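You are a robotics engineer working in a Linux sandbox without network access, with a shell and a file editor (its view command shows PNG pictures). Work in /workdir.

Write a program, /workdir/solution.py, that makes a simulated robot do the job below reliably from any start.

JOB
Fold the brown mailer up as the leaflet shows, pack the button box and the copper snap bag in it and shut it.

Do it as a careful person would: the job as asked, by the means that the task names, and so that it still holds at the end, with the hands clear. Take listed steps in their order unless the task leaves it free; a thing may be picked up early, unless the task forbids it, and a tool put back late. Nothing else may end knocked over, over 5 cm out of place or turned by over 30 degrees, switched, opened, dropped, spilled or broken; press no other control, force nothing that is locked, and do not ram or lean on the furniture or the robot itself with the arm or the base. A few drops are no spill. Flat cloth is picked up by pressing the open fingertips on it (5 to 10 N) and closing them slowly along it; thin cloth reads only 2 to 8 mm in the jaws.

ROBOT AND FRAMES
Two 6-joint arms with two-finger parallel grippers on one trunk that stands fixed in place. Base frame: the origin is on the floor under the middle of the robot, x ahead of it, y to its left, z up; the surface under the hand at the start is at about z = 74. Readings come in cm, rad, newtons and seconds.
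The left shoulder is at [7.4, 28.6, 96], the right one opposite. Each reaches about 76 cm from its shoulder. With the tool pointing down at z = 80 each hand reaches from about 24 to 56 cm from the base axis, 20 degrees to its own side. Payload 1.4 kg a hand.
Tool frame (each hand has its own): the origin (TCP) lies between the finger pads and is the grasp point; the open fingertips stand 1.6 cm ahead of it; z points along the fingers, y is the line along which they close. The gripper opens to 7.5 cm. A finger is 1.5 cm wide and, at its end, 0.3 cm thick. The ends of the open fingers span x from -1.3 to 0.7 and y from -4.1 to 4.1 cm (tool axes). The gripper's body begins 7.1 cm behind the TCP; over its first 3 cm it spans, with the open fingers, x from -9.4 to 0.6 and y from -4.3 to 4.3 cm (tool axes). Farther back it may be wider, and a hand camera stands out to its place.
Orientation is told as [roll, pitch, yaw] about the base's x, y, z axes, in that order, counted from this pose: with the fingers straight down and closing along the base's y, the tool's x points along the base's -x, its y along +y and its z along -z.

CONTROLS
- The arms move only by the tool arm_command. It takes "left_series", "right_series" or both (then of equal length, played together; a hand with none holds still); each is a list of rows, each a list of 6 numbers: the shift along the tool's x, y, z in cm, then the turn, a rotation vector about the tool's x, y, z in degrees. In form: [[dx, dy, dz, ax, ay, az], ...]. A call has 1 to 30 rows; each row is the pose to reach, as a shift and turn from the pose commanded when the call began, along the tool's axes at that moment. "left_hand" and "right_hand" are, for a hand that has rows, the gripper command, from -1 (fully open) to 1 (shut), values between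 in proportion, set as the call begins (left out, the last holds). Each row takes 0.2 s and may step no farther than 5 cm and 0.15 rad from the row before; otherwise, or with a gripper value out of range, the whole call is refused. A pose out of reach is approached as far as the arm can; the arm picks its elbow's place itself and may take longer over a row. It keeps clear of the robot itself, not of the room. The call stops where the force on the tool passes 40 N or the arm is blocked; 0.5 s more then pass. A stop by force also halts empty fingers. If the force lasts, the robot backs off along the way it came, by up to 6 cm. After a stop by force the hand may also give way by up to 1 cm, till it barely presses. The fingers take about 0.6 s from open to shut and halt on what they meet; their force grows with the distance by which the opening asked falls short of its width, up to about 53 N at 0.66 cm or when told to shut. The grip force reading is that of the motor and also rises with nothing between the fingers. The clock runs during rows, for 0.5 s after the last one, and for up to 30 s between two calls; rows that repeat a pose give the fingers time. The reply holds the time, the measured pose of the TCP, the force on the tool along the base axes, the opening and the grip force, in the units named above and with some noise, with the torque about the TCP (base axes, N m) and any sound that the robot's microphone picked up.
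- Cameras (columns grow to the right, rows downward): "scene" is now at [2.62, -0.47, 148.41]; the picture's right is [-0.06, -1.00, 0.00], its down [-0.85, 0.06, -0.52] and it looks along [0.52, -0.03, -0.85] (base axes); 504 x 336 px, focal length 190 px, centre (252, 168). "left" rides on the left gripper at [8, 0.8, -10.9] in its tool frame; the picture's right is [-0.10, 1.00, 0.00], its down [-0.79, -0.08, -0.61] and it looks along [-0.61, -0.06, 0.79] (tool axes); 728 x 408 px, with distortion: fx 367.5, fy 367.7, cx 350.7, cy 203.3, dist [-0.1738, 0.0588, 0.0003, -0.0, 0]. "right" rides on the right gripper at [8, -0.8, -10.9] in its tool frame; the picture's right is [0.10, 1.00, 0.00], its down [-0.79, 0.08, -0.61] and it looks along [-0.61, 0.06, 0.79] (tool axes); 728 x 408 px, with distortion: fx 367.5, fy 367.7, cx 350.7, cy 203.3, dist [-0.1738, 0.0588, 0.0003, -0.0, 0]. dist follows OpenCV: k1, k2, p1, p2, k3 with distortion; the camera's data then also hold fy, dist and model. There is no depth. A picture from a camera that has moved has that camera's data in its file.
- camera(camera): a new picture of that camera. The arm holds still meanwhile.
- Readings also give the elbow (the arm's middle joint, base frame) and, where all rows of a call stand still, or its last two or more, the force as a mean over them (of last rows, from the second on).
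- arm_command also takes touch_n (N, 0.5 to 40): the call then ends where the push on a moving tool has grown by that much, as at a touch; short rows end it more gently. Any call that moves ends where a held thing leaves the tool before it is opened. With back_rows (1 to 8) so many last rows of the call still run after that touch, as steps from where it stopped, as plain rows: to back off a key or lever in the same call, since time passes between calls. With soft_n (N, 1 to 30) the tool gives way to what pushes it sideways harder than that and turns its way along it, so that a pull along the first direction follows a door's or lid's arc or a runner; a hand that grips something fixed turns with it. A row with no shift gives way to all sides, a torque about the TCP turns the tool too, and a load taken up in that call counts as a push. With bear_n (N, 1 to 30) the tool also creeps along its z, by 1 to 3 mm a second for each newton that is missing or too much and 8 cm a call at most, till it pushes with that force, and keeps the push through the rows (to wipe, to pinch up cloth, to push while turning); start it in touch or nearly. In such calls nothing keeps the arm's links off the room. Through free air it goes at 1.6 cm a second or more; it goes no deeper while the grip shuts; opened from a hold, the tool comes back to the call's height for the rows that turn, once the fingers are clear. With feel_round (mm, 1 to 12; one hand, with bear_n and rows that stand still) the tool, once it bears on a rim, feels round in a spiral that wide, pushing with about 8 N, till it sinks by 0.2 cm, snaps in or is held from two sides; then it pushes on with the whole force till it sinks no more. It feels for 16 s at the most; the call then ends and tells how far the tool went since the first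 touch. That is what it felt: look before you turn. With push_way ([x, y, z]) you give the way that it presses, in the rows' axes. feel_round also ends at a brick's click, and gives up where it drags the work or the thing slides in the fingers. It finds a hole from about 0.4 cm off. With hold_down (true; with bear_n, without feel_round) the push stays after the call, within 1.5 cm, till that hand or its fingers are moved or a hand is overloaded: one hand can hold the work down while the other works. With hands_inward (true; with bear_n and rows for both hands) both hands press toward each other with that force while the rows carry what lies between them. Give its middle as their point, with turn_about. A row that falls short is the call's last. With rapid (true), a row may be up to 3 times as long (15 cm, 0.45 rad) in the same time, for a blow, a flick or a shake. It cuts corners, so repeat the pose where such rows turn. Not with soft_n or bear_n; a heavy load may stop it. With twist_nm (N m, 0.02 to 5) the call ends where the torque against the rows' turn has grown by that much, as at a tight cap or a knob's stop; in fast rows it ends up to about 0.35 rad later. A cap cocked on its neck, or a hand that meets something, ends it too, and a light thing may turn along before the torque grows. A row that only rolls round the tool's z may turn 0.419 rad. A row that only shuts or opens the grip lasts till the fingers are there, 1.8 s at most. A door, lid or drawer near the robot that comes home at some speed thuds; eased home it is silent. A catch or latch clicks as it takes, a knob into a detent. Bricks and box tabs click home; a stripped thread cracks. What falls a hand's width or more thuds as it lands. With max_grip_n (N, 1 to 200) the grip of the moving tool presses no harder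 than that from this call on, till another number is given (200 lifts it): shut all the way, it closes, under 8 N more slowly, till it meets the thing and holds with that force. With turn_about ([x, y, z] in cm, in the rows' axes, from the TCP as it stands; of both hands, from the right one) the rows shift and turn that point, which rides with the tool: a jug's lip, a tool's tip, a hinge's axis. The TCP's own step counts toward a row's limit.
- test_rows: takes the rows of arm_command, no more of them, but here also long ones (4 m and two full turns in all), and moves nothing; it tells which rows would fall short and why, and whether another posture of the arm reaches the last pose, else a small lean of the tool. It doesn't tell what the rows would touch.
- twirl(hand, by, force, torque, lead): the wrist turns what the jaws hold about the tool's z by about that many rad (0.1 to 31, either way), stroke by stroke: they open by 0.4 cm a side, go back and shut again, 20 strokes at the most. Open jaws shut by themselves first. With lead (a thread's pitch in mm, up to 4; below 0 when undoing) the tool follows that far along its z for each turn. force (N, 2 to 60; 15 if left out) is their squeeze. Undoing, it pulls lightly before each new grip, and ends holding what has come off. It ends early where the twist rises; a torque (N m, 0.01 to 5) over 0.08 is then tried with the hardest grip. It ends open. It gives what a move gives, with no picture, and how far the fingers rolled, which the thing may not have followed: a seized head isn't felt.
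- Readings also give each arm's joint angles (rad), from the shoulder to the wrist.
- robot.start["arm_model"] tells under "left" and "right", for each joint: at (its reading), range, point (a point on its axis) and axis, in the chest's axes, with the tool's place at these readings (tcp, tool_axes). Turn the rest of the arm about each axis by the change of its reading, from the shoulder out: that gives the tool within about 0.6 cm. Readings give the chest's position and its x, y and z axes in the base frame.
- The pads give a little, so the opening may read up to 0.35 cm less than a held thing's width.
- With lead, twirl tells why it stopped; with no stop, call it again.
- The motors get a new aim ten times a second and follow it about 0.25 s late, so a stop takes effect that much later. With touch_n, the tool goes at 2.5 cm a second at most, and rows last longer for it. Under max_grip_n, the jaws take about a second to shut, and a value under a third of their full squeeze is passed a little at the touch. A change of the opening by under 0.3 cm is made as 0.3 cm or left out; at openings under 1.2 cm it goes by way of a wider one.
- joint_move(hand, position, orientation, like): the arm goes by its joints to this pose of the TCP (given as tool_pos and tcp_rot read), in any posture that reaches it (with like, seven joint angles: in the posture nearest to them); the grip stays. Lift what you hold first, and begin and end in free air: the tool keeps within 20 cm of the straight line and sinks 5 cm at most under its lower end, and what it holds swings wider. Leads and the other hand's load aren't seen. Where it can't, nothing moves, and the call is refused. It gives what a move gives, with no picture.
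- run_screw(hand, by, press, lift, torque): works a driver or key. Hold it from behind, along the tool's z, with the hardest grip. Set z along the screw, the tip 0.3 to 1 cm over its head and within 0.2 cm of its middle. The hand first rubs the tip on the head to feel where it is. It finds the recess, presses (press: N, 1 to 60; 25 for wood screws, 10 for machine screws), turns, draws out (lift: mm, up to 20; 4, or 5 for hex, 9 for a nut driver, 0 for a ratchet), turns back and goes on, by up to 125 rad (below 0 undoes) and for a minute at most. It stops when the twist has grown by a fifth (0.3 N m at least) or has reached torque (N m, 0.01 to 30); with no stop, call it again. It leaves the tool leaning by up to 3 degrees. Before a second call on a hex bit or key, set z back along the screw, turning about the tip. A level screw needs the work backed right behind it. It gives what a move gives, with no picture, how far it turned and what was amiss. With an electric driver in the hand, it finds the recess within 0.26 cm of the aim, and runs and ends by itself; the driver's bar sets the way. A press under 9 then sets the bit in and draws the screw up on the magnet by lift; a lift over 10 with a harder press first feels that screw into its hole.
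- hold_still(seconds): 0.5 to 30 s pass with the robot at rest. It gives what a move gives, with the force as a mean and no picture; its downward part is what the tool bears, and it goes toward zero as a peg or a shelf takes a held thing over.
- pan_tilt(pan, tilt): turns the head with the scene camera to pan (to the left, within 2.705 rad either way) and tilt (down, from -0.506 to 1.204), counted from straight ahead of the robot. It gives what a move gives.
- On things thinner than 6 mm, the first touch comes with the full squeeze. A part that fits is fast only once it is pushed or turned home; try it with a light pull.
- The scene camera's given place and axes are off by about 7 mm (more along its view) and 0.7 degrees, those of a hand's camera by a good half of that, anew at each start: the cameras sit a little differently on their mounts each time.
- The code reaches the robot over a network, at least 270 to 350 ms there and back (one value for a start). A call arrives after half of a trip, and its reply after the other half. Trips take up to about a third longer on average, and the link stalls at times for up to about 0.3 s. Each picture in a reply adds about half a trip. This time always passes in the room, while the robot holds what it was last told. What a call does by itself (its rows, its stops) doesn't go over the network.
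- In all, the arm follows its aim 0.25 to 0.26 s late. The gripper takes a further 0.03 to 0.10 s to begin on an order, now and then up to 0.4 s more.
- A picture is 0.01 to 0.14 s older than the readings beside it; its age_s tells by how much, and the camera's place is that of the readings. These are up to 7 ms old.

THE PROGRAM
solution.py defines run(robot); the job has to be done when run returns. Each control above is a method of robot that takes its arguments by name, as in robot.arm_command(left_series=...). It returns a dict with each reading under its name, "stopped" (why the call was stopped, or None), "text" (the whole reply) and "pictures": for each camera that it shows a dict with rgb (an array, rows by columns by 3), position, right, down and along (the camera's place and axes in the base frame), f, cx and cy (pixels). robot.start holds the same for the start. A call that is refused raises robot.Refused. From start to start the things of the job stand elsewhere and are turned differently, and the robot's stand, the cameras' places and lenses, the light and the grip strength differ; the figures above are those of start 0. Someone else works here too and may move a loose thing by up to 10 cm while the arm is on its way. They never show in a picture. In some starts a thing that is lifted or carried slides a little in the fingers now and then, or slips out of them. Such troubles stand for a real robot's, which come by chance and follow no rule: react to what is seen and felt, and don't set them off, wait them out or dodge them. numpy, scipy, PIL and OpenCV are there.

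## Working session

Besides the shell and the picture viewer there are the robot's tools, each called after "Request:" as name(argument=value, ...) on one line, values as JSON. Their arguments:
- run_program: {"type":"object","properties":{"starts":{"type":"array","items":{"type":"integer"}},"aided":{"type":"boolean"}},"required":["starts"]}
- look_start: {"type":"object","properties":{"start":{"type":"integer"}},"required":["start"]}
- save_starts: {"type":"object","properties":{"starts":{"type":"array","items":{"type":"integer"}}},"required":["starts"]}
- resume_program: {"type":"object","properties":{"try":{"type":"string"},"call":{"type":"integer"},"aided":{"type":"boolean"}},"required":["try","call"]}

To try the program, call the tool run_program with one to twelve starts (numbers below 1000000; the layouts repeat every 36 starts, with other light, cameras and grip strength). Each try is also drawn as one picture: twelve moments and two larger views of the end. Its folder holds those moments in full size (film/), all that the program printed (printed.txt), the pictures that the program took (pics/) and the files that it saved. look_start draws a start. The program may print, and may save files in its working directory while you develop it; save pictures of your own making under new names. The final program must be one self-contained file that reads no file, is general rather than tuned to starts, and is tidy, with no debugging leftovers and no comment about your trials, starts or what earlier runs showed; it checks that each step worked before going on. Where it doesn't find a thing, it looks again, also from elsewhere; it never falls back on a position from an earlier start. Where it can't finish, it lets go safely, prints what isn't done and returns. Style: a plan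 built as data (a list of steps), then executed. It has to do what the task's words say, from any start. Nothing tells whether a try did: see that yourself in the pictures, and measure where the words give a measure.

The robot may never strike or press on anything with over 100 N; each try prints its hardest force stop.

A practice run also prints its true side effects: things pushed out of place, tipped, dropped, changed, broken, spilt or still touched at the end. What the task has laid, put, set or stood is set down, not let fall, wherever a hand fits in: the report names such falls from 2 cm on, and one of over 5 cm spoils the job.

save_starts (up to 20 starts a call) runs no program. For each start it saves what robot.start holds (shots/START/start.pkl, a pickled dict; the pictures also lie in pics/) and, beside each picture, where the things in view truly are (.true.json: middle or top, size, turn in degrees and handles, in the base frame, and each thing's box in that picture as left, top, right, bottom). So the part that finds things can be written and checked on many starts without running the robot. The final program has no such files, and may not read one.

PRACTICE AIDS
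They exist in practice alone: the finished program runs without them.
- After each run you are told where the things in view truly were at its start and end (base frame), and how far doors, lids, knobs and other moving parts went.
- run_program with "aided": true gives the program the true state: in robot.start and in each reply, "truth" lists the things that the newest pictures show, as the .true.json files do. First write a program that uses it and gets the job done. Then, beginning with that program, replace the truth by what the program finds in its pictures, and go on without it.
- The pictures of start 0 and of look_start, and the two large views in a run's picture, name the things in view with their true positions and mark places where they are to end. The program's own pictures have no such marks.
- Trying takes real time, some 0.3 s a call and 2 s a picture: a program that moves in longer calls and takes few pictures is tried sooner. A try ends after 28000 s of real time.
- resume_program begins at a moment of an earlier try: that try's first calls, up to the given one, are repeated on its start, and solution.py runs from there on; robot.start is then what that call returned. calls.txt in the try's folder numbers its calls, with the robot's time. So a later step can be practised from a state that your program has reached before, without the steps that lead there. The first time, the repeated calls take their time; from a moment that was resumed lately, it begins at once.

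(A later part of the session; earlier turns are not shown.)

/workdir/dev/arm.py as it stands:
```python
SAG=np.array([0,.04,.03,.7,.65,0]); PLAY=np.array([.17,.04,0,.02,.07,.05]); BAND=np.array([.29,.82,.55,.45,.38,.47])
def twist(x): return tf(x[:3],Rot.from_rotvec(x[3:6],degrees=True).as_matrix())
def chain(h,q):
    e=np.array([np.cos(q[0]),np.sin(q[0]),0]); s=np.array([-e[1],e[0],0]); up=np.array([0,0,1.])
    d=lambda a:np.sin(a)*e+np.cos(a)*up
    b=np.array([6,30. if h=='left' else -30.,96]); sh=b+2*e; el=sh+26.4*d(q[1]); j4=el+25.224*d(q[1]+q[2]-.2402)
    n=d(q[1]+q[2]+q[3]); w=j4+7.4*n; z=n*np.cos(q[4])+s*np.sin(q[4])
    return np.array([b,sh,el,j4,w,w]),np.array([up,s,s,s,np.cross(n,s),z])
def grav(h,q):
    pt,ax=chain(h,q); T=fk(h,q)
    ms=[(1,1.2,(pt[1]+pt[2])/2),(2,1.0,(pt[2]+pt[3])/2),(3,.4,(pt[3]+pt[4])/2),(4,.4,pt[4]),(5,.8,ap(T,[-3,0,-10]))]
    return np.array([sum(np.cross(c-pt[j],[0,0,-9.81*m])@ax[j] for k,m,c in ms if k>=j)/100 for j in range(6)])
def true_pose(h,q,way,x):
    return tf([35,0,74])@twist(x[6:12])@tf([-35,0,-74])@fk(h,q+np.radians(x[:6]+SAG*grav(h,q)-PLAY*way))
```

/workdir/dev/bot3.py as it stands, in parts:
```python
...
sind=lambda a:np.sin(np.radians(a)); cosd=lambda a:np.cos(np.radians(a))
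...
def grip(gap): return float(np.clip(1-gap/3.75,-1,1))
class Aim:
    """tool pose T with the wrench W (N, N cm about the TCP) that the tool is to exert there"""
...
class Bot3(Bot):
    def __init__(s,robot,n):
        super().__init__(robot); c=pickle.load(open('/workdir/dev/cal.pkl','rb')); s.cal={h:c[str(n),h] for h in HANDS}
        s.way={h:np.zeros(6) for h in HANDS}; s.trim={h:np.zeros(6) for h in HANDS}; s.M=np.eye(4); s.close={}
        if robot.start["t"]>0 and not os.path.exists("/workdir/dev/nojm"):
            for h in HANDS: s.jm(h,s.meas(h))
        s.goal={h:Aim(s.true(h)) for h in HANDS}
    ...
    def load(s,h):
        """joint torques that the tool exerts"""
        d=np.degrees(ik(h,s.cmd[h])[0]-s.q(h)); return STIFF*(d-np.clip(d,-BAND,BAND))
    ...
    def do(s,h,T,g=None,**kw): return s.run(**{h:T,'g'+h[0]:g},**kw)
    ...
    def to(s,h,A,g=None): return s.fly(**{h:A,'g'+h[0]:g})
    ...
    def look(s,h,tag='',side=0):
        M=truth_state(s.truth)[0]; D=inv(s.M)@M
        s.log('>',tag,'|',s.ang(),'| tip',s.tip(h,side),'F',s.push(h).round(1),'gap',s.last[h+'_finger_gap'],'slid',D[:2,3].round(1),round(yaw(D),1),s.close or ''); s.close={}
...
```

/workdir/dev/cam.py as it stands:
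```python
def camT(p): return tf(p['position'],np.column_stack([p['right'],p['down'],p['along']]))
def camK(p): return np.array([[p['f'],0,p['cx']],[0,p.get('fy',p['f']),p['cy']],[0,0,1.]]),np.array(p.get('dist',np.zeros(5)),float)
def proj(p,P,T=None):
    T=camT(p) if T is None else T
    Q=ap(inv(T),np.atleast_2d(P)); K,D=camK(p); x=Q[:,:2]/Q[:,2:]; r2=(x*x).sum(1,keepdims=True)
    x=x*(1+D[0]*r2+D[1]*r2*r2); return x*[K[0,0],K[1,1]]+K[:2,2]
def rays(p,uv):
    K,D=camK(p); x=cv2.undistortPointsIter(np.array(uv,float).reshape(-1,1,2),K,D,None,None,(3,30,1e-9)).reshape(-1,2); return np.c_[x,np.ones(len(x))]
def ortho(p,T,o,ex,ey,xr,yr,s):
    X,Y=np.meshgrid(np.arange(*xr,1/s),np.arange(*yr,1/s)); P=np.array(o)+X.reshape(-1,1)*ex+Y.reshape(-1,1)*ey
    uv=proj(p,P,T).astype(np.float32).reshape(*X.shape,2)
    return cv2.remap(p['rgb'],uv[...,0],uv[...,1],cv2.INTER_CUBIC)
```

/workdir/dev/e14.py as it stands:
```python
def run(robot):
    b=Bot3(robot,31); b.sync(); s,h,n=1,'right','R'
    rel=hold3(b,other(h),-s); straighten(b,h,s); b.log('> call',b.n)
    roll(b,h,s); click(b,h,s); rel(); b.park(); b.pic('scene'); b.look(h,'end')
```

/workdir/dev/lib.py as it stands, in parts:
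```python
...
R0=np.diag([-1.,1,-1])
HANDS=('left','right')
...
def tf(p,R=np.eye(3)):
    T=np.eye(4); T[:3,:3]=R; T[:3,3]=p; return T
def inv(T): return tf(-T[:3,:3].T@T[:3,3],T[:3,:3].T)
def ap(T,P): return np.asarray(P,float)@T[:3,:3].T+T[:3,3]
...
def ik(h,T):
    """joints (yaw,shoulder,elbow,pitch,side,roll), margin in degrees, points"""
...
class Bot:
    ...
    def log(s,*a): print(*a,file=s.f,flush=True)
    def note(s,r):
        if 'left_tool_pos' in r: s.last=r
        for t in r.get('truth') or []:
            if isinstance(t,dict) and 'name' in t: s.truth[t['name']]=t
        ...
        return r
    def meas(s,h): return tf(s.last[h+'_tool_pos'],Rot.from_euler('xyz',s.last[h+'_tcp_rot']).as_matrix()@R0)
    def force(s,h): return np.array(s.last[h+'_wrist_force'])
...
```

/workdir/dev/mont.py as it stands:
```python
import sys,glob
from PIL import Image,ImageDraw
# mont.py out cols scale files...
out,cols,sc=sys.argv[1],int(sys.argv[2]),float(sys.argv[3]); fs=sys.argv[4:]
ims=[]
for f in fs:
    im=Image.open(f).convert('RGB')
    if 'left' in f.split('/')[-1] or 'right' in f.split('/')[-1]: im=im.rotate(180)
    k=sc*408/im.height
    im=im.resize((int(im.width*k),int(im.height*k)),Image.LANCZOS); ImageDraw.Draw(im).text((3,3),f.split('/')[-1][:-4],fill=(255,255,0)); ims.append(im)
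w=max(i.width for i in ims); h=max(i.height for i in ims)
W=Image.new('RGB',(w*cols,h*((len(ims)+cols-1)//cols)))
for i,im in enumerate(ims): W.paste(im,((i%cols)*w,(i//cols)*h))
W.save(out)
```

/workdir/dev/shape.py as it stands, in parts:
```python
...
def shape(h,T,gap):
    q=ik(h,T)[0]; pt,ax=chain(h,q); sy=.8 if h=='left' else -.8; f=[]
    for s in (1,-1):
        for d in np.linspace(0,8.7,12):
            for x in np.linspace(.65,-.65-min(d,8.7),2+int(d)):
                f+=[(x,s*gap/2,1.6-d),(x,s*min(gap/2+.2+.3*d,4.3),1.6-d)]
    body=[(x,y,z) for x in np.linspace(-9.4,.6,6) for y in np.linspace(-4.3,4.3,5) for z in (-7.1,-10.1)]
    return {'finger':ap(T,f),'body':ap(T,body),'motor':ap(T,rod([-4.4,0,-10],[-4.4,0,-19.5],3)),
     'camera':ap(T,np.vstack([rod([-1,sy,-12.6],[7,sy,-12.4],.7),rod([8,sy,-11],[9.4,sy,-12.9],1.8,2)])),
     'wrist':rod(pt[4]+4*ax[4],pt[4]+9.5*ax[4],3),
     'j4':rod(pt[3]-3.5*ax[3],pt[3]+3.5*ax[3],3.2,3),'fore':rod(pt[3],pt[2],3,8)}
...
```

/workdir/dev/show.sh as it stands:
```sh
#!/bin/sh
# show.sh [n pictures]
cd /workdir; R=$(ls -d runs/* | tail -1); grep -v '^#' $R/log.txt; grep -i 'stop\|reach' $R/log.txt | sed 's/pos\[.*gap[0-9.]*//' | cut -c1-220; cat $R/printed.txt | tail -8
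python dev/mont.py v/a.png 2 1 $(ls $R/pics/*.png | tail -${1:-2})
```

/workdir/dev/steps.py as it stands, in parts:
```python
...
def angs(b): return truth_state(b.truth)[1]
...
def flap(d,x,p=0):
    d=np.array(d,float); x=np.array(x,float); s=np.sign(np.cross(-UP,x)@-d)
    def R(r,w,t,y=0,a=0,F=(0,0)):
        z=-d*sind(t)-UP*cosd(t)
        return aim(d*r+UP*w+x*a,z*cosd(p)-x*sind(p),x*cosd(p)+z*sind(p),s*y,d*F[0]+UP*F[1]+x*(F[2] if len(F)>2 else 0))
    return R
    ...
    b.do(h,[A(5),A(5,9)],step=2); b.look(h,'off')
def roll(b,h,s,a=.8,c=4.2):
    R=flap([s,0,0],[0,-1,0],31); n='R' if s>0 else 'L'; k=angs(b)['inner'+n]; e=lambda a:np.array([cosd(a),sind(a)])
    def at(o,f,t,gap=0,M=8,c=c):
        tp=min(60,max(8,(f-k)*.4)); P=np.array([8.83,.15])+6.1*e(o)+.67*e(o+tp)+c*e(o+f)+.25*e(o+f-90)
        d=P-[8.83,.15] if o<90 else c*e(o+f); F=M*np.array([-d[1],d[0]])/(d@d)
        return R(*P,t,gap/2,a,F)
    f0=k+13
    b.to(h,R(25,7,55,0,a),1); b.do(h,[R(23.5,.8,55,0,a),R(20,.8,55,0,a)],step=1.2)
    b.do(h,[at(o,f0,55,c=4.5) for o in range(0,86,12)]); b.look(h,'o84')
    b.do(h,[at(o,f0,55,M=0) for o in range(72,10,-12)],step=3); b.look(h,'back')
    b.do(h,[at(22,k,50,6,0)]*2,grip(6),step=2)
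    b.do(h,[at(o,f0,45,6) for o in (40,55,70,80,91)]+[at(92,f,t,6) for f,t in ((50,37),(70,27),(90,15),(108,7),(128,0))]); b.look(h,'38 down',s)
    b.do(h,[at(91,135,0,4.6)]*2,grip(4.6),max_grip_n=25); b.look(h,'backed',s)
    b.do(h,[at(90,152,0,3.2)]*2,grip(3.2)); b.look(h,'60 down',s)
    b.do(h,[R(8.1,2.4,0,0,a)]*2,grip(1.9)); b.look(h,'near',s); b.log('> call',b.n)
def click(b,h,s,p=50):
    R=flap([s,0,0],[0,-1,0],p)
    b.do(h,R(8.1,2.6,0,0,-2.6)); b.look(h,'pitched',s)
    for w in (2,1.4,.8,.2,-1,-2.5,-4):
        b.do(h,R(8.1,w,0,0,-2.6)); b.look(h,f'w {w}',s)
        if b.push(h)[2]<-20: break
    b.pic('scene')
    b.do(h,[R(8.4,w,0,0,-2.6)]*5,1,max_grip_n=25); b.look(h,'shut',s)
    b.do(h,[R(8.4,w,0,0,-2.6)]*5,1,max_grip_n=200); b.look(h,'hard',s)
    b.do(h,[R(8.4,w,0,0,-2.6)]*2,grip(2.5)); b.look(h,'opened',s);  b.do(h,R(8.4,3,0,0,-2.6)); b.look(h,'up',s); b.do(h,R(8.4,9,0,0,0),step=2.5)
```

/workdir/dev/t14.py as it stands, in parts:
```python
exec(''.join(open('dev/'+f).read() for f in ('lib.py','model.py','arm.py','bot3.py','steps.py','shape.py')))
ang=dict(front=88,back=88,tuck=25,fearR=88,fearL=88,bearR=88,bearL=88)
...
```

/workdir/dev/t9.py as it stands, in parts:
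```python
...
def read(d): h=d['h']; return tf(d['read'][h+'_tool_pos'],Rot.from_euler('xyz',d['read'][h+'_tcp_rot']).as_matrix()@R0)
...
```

```bash
cd /workdir; sh dev/show.sh 3; cat > dev/t13.py <<'E'
exec(''.join(open('dev/'+f).read() for f in ('lib.py','model.py','cam.py','arm.py','shape.py')))
import glob
cal=pickle.load(open('dev/cal.pkl','rb')); ims=[]
for f in sorted(glob.glob('runs/055*/p*left.pkl')):
    d=pickle.load(open(f,'rb')); r=d['read']; p=d['pic']
    M={h:tf(r[h+'_tool_pos'],Rot.from_euler('xyz',r[h+'_tcp_rot']).as_matrix()@R0) for h in HANDS}
    T={h:true_pose(h,ik(h,M[h])[0],np.zeros(6),cal['31',h]) for h in HANDS}
    C=T['left']@inv(M['left'])@camT(p)@twist(cal['31','left'][12:18]); eye=ap(inv(T['right']),C[:3,3]); print(eye)
    ex=np.array([1.,0,0]) if abs(eye[1])>abs(eye[0]) else np.array([0,1.,0]); o=np.zeros(3) if ex[0] else np.array([-2,0,0])
    R=T['right'][:3,:3]; im=ortho(p,C,ap(T['right'],o),R@ex,R@[0,0,1.],(-13,13),(-24,4),18); im=(255*(im/255.)**.5).astype(np.uint8)
    for k in range(-12,13,2): cv2.line(im,((k+13)*18,0),((k+13)*18,8 if k else 600),(255,0,0),1); cv2.putText(im,str(k),((k+13)*18-8,20),0,.35,(255,255,0))
    for k in range(-22,4,2): cv2.line(im,(0,(k+24)*18),(8 if k else 600,(k+24)*18),(255,0,0),1); cv2.putText(im,str(k),(10,(k+24)*18+4),0,.35,(255,255,0))
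    ims.append(im)
cv2.imwrite('v/a.png',np.hstack(ims)[...,::-1])
E
python dev/t13.py
```

```text
> 56.217885593827376 [37.2   0.87 89.79]
[-0.23 28.16 -4.55]
[27.8   4.76 -4.24]
[-28.15  -0.33  -4.54]
```

View /workdir/v/a.png

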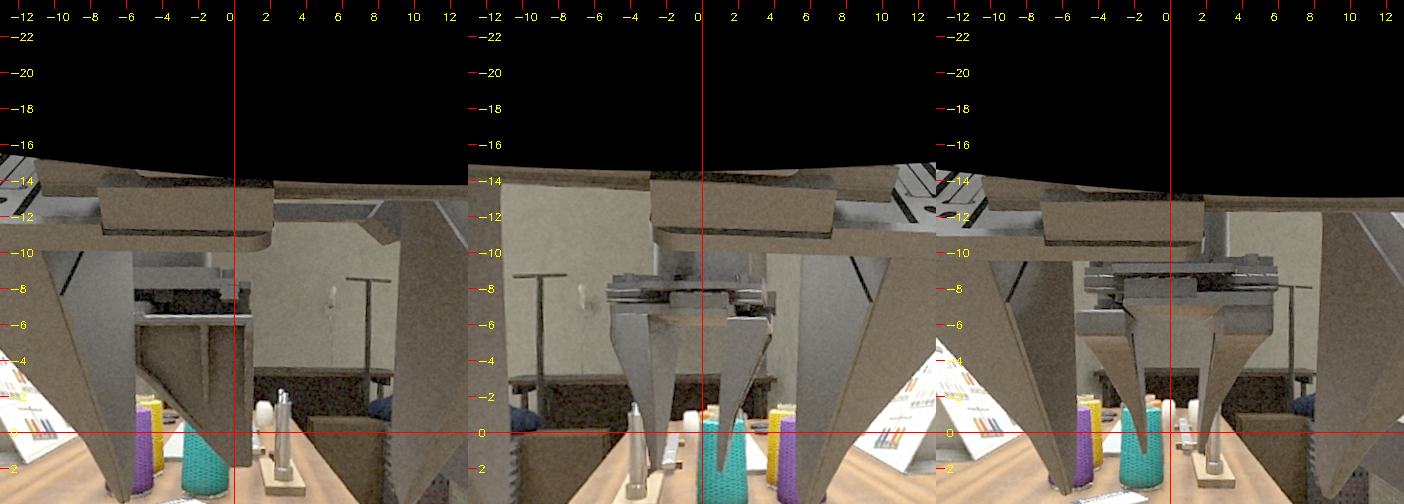

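```bash
cd /workdir/dev; python - <<'E'
s=open('shape.py').read()
s=s.replace("for d in np.linspace(0,8.7,12):","for d in np.linspace(0,8.1,12):").replace("np.linspace(.65,-.65-min(d,8.7),2+int(d))","np.linspace(.7,-.65-.87*d,2+int(d))").replace("(x,s*min(gap/2+.2+.3*d,4.3),1.6-d)","(x,s*(gap/2+np.interp(d,[0,4.5,7.5],[.3,1.2,2.5])),1.6-d)").replace("for z in (-7.1,-10.1)","for z in (-7.1,-9.3)")
open('shape.py','w').write(s)
s=open('steps.py').read()
a=s.index('def roll')
s=s[:a]+'''def roll(b,h,s,a=.8,c=4.2):
    R=flap([s,0,0],[0,-1,0],31); n='R' if s>0 else 'L'; k=angs(b)['inner'+n]; e=lambda a:np.array([cosd(a),sind(a)])
    def at(o,f,t,gap=0,M=8,c=c):
        tp=min(60,max(8,(f-k)*.3)); P=np.array([8.83,.15])+6.1*e(o)+.67*e(o+tp)+c*e(o+f)+.25*e(o+f-90)
        d=P-[8.83,.15] if o<90 else c*e(o+f); F=M*np.array([-d[1],d[0]])/(d@d)
        return R(*P,t,gap/2,a,F)
    f0=k+13
    b.to(h,R(25,7,55,0,a),1); b.do(h,[R(23.5,.8,55,0,a),R(20,.8,55,0,a)],step=1.2)
    b.do(h,[at(o,f0,55,c=4.5) for o in range(0,86,12)]); b.look(h,'o84')
    b.do(h,[at(o,f0,55,M=0) for o in range(72,10,-12)],step=3); b.look(h,'back')
    R=flap([s,0,0],[0,-1,0],48); a=-3
    b.do(h,[at(22,k,45,6,0)]*2,grip(6),step=2)
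    b.do(h,[at(o,f0,45,6) for o in (40,55,70,80,91)]+[at(92,f,t,6) for f,t in ((50,37),(70,27),(90,15),(108,7),(128,0))]); b.look(h,'38 down',s)
    b.do(h,[at(91,135,0,4.6)]*2,grip(4.6),max_grip_n=25); b.look(h,'backed',s)
    b.do(h,[at(90,150,0,3.4)]*2,grip(3.4)); b.look(h,'60 down',s)
    def G(F,r=7.7,w=1.):
        A=R(r,w,0,0,a); P=ap(A.T,[.6,0,-7.1]); P[0]=s*8.4; f=-UP*F; return Aim(A.T,np.r_[f,np.cross(P-A.T[:3,3],f)])
    b.do(h,[G(0,7.6,2)]*2,grip(2.7)); b.look(h,'near',s); b.log('> call',b.n)
    for F in (0,10,18,25): b.do(h,G(F)); b.look(h,f'palm {F}',s)
    b.do(h,[G(25,8.1)]*2,grip(1.8)); b.look(h,'1.8',s)
    b.do(h,[G(25,8.45)]*5,1); b.look(h,'shut',s)
    b.do(h,[G(25,8.45)]*5,1,max_grip_n=200); b.look(h,'hard',s)
    b.do(h,[G(0,8.45,2)]*2,grip(2.5)); b.look(h,'opened',s); b.do(h,R(8.4,9,0,0,0),step=2.5)
'''
open('steps.py','w').write(s)
E
sed -i 's/ click(b,h,s);//' e14.py; sh mk.sh lib.py model.py arm.py shape.py bot3.py steps.py e14.py
```

```text
(no output)
```

Request:
resume_program(try="045_start31", call=133, aided=true)

```text
start 31: the program ran to its end; ended at 421 s after 32 calls; force stops 0; side effects: order box right side is still touched; order box right inner is still touched; picture: runs/056_start31/film.png
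truly, at the start (base frame, cm): brown mailer middle [46.1, 10.5, 74.1], turned 17.0 degrees; button box middle [44.4, -37.6, 74.9], turned -140.0 degrees; brown mailer inside top [46.0, 10.9, 74.3], turned 17.0 degrees; copper snap bag middle [41.7, 44.8, 74.9], turned 41.0 degrees; knurled mast rod middle [31.5, -51.0, 81.0], turned -90.0 degrees; plain mast rod middle [31.5, -56.5, 81.0], turned -90.0 degrees; teal thread cone middle [41.5, -49.2, 79.6], turned 120.0 degrees; peg block middle [31.5, -56.0, 75.2], turned -90.0 degrees; brown mailer left lid wing middle [31.8, 23.1, 74.1], turned to 0.0 degrees (shut 90.0, open 0.0); orange thread cone middle [41.5, -58.5, 79.6], turned -20.0 degrees; brown mailer left back ear middle [33.5, 15.0, 74.1], turned to 0.0 degrees (shut 90.0, open 0.0); black thumb nut middle [31.5, -61.5, 76.1], turned -90.0 degrees; brown mailer lid middle [41.3, 26.0, 74.1], turned to -0.0 degrees (shut 90.0, open 0.0); brown mailer tuck flap middle [39.1, 33.3, 74.1], turned to -0.0 degrees (shut 90.0, open 0.0); purple thread cone middle [51.0, -49.2, 79.6], turned 50.0 degrees; brown mailer back wall middle [43.7, 18.3, 74.1], turned to -0.0 degrees (shut 90.0, open 0.0)
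truly, at the end (base frame, cm): brown mailer middle [32.2, -26.5, 91.9], turned -105.0 degrees; button box middle [44.4, -37.6, 74.9], turned -140.0 degrees; copper snap bag middle [41.7, 44.8, 74.9], turned 41.0 degrees; brown mailer right outer wall middle [30.6, -35.0, 95.3], turned to 90.4 degrees (shut 90.0, open 0.0); brown mailer right inner wall middle [31.1, -33.8, 96.0], turned to 129.8 degrees (shut 90.0, open 0.0); brown mailer right wall top middle [31.5, -34.8, 98.6], turned to 32.4 degrees (shut 90.0, open 0.0); brown mailer right front ear middle [27.9, -33.9, 95.9], turned to 90.0 degrees (shut 90.0, open 0.0); brown mailer back wall middle [38.1, -27.9, 93.6], turned to 83.1 degrees (shut 90.0, open 0.0); brown mailer right lid wing middle [38.4, -37.9, 101.6], turned to 0.3 degrees (shut 90.0, open 0.0); brown mailer front wall middle [28.0, -25.1, 96.0], turned to 87.6 degrees (shut 90.0, open 0.0); brown mailer lid middle [41.0, -28.3, 101.1], turned to -1.6 degrees (shut 90.0, open 0.0); brown mailer left back ear middle [38.4, -18.7, 93.8], turned to 78.4 degrees (shut 90.0, open 0.0); brown mailer left front ear middle [32.3, -16.4, 95.1], turned to 61.4 degrees (shut 90.0, open 0.0); brown mailer tuck flap middle [42.7, -28.4, 108.4], turned to 25.1 degrees (shut 90.0, open 0.0); brown mailer left outer wall middle [35.3, -15.0, 91.3], turned to 0.1 degrees (shut 90.0, open 0.0); brown mailer left lid wing middle [43.5, -18.8, 100.6], turned to -0.3 degrees (shut 90.0, open 0.0)
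truly, parts that move: brown mailer left lid wing turns from 90 (shut) to 0 (open) degrees: 0 at the start, -0.3 to 0 on the way, -0.3 at the end; brown mailer left back ear turns from 90 (shut) to 0 (open) degrees: 0 at the start, 0 to 78.7 on the way, 78.4 at the end; brown mailer lid turns from 90 (shut) to 0 (open) degrees: -0 at the start, -1.6 to 0.7 on the way, -1.6 at the end; brown mailer tuck flap turns from 90 (shut) to 0 (open) degrees: -0 at the start, -0 to 25.1 on the way, 25.1 at the end; brown mailer back wall turns from 90 (shut) to 0 (open) degrees: -0 at the start, -0 to 92.7 on the way, 83.1 at the end; brown mailer right inner wall turns from 90 (shut) to 0 (open) degrees: 18.6 at the start, 18.6 to 129.9 on the way, 129.8 at the end; brown mailer right wall top turns from 90 (shut) to 0 (open) degrees: -1 at the start, -8.1 to 32.4 on the way, 32.4 at the end; brown mailer right front ear turns from 90 (shut) to 0 (open) degrees: 85.4 at the start, 85.4 to 90.2 on the way, 90 at the end
```

```bash
sh /workdir/dev/show.sh 1
```

```text
> hold | front=90 back=70 tuck=25 innerR=19 bearR=79 fearR=85 bearL=79 fearL=90 | tip [-5.03 -5.33  4.12] F [ -0.1   0.1 -10.4] gap 0.26 slid [-0.1 -0.1] -0.0 {'finger/front': -1.9}
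> back up | front=90 back=93 tuck=25 innerR=19 bearR=79 fearR=85 bearL=79 fearL=90 | tip [ 6.24  0.9  10.54] F [ 0. -0. -0.] gap 7.48 slid [-0.1 -0.1] -0.0 {'finger/wingR': -3.6, 'finger/lid': -3.6, 'finger/tuck': 0.3}
> off | front=90 back=81 tuck=25 innerR=19 bearR=79 fearR=85 bearL=79 fearL=90 | tip [14.46  4.92 14.16] F [ 0.2 -0.3  0.7] gap 7.48 slid [-0.1 -0.1] -0.0 {'finger/lid': -4.0, 'finger/wingR': -5.3}
> call 9
> o84 | front=90 back=78 tuck=25 outerR=81 topR=7 innerR=32 bearR=87 fearR=89 bearL=79 fearL=90 | tip [ 7.75 -0.8  11.11] F [-1.5  0.7 -0.8] gap 0.0 slid [-0.1 -0.1] -0.0 
> back | front=90 back=78 tuck=25 outerR=38 innerR=20 bearR=79 fearR=85 bearL=79 fearL=90 | tip [18.7  -0.74  4.27] F [-0.1  0.4  0.2] gap 0.0 slid [-0.1 -0.1] -0.0 
> 38 down | front=90 back=76 tuck=25 outerR=71 topR=11 innerR=103 bearR=83 fearR=88 bearL=79 fearL=90 | tip [4.84 3.85 4.83] F [ 1.3 -2.5 -0.5] gap 6.03 slid [-0.1 -0.1] -0.0 {'body/innerR': 0.2}
> backed | front=90 back=76 tuck=25 outerR=72 topR=10 innerR=104 bearR=86 fearR=88 bearL=79 fearL=90 | tip [4.8  3.72 4.64] F [ 0.6 -0.5 -1.4] gap 5.92 slid [-0.1 -0.1] -0.0 
> 60 down | front=90 back=76 tuck=25 outerR=72 topR=9 innerR=104 bearR=85 fearR=88 bearL=79 fearL=90 | tip [4.86 3.76 4.63] F [ 0.3  3.7 -6.1] gap 5.92 slid [-0.1 -0.1] -0.0 
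> near | front=90 back=78 tuck=25 outerR=83 innerR=113 bearR=98 fearR=89 bearL=79 fearL=90 | tip [4.04 3.87 3.7 ] F [-1.2  2.6 -4.1] gap 5.63 slid [-0.1 -0.1] -0.0 
> call 18
> palm 0 | front=90 back=79 tuck=25 outerR=86 topR=-3 innerR=117 bearR=105 fearR=89 bearL=79 fearL=90 | tip [3.68 3.91 3.39] F [-1.4  5.7 -7.3] gap 5.5 slid [-0.2 -0.1] -0.0 {'body/outerR': 0.2, 'body/topR': 0.1, 'body/innerR': -0.0}
> palm 10 | front=90 back=79 tuck=25 outerR=87 topR=-3 innerR=118 bearR=104 fearR=89 bearL=79 fearL=90 | tip [3.44 4.09 3.48] F [ -0.2   4.3 -13.7] gap 5.48 slid [-0.2 -0.1] -0.0 {'body/outerR': 0.5, 'body/topR': 0.5, 'body/innerR': -0.1}
> palm 18 | front=90 back=79 tuck=25 outerR=87 topR=-2 innerR=118 bearR=105 fearR=89 bearL=79 fearL=90 | tip [3.33 4.11 3.3 ] F [  0.2   4.3 -19. ] gap 5.43 slid [-0.2 -0.1] -0.0 {'body/outerR': 0.5, 'body/topR': 0.5, 'body/innerR': -0.1}
> palm 25 | front=89 back=80 tuck=25 outerR=88 innerR=118 bearR=104 fearR=89 bearL=79 fearL=90 | tip [3.48 3.9  2.59] F [  0.8   3.4 -22.8] gap 5.39 slid [-0.2 -0.1] -0.0 {'body/topR': -1.4, 'body/innerR': -0.1}
> 1.8 | front=90 back=80 tuck=25 outerR=86 innerR=120 bearR=94 fearR=89 bearL=79 fearL=90 | tip [3.63 3.9  2.72] F [  0.8   5.4 -23.6] gap 5.24 slid [-0.2  0. ] -0.0 {'body/topR': -1.0, 'body/innerR': -0.1, 'body/fearR': 0.4}
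> shut | front=90 back=80 tuck=25 outerR=84 innerR=122 bearR=88 fearR=89 bearL=79 fearL=90 | tip [3.85 3.89 2.69] F [  1.3   5.  -22.5] gap 5.17 slid [-0.2  0. ] -0.0 {'body/topR': -0.8, 'body/innerR': -0.1, 'body/fearR': 0.2}
> hard | front=90 back=80 tuck=25 outerR=85 topR=-2 innerR=125 bearR=88 fearR=89 bearL=79 fearL=90 | tip [3.87 3.9  2.7 ] F [  1.4   4.7 -21.9] gap 5.1 slid [-0.1  0. ] -0.0 {'body/topR': -1.0, 'body/innerR': -0.1, 'body/fearR': 0.2}
> opened | front=90 back=80 tuck=25 outerR=85 topR=-4 innerR=127 bearR=88 fearR=89 bearL=79 fearL=90 | tip [4.02 3.92 2.77] F [ 0.9  1.5 -3.5] gap 5.06 slid [-0.1  0. ] -0.0 {'body/topR': -1.0, 'body/innerR': 0.0, 'body/fearR': 0.4}
> end | front=88 back=83 lid=-2 tuck=25 outerR=90 topR=32 innerR=130 bearR=90 fearR=90 bearL=78 fearL=61 | tip [34.75 -7.88 18.54] F [0. 0. 0.] gap 2.42 slid [26.3 -9.1] -16.0 {'finger/front': -1.3}
#31 t419.8 fly l  stopped in row 13 (right hand): the held thing left the tool; the commanded pose
#31 t419.8 fly r  stopped in row 13 (right hand): the held thing left the tool; the commanded pose
```

```bash
cd /workdir/dev; ls -la; wc -l *.py; cat mk.sh show.sh; ls ../runs | tail -20
```

```text
total 3960
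drwxr-xr-x 2 agent agent    4096 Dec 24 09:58 .
drwxr-xr-x 8 agent agent    4096 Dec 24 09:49 ..
-rw-r--r-- 1 agent agent    1014 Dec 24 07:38 arm.py
-rw-r--r-- 1 agent agent    4706 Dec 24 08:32 bot2.py
-rw-r--r-- 1 agent agent    6578 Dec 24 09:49 bot3.py
-rw-r--r-- 1 agent agent    1227 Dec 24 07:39 cal.pkl
-rw-r--r-- 1 agent agent     877 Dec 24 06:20 cam.py
-rw-r--r-- 1 agent agent     591 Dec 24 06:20 e1.py
-rw-r--r-- 1 agent agent     381 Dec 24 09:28 e10.py
-rw-r--r-- 1 agent agent     524 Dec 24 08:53 e11.py
-rw-r--r-- 1 agent agent    1506 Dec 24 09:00 e12.py
-rw-r--r-- 1 agent agent     598 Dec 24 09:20 e13.py
-rw-r--r-- 1 agent agent     203 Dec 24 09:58 e14.py
-rw-r--r-- 1 agent agent     726 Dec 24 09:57 e15.py
-rw-r--r-- 1 agent agent     910 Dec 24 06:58 e2.py
-rw-r--r-- 1 agent agent    1243 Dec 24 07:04 e3.py
-rw-r--r-- 1 agent agent    1345 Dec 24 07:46 e4.py
-rw-r--r-- 1 agent agent    1120 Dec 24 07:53 e5.py
-rw-r--r-- 1 agent agent    1293 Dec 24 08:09 e6.py
-rw-r--r-- 1 agent agent     569 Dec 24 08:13 e7.py
-rw-r--r-- 1 agent agent     673 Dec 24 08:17 e8.py
-rw-r--r-- 1 agent agent     342 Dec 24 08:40 e9.py
-rw-r--r-- 1 agent agent    5773 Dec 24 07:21 fit.py
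-rw-r--r-- 1 agent agent     638 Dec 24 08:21 lay2.py
-rw-r--r-- 1 agent agent    6894 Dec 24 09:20 lib.py
-rwxr-xr-x 1 agent agent      53 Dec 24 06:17 mk.sh
-rw-r--r-- 1 agent agent    2201 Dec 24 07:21 model.py
-rw-r--r-- 1 agent agent     667 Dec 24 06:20 mont.py
-rw-r--r-- 1 agent agent 2774978 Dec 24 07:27 pnp.pkl
-rw-r--r-- 1 agent agent 1066850 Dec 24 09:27 self.pkl
-rw-r--r-- 1 agent agent    2047 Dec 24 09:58 shape.py
-rw-r--r-- 1 agent agent     274 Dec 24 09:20 show.sh
-rw-r--r-- 1 agent agent    6920 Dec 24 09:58 steps.py
-rw-r--r-- 1 agent agent    1110 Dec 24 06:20 t1.py
-rw-r--r-- 1 agent agent     630 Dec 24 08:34 t10.py
-rw-r--r-- 1 agent agent     555 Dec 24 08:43 t11.py
-rw-r--r-- 1 agent agent     631 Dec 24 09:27 t12.py
-rw-r--r-- 1 agent agent    1194 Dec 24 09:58 t13.py
-rw-r--r-- 1 agent agent     756 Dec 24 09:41 t14.py
-rw-r--r-- 1 agent agent     591 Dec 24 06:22 t2.py
-rw-r--r-- 1 agent agent    2744 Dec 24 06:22 t3.py
-rw-r--r-- 1 agent agent    1118 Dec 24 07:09 t4.py
-rw-r--r-- 1 agent agent    1238 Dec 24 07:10 t5.py
-rw-r--r-- 1 agent agent    2575 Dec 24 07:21 t6.py
-rw-r--r-- 1 agent agent     880 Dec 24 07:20 t7.py
-rw-r--r-- 1 agent agent     870 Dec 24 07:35 t8.py
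-rw-r--r-- 1 agent agent    1222 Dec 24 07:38 t9.py
-rw-r--r-- 1 agent agent     460 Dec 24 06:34 zoom.py
   14 arm.py
   75 bot2.py
   99 bot3.py
   12 cam.py
    8 e1.py
    5 e10.py
   13 e11.py
   23 e12.py
   13 e13.py
    4 e14.py
   14 e15.py
   17 e2.py
   20 e3.py
   25 e4.py
   19 e5.py
   18 e6.py
   10 e7.py
   13 e8.py
    7 e9.py
   89 fit.py
   11 lay2.py
  108 lib.py
   33 model.py
   14 mont.py
   31 shape.py
  105 steps.py
   17 t1.py
   12 t10.py
   10 t11.py
   14 t12.py
   14 t13.py
   12 t14.py
   12 t2.py
   41 t3.py
   16 t4.py
   17 t5.py
   38 t6.py
   16 t7.py
   14 t8.py
   16 t9.py
    9 zoom.py
 1058 total
#!/bin/sh
cd /workdir/dev; cat "$@" > ../solution.py
#!/bin/sh
# show.sh [n pictures]
cd /workdir; R=$(ls -d runs/* | tail -1); grep -v '^#' $R/log.txt; grep -i 'stop\|reach' $R/log.txt | sed 's/pos\[.*gap[0-9.]*//' | cut -c1-220; cat $R/printed.txt | tail -8
python dev/mont.py v/a.png 2 1 $(ls $R/pics/*.png | tail -${1:-2})
037_start31
038_start31
039_start31
040_start31
041_start31
042_start31
043_start31
044_start31
045_start31
046_start31
047_start31
048_start31
049_start31
050_start31
051_start31
052_start31
053_start31
054_start31
055_start31
056_start31
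```

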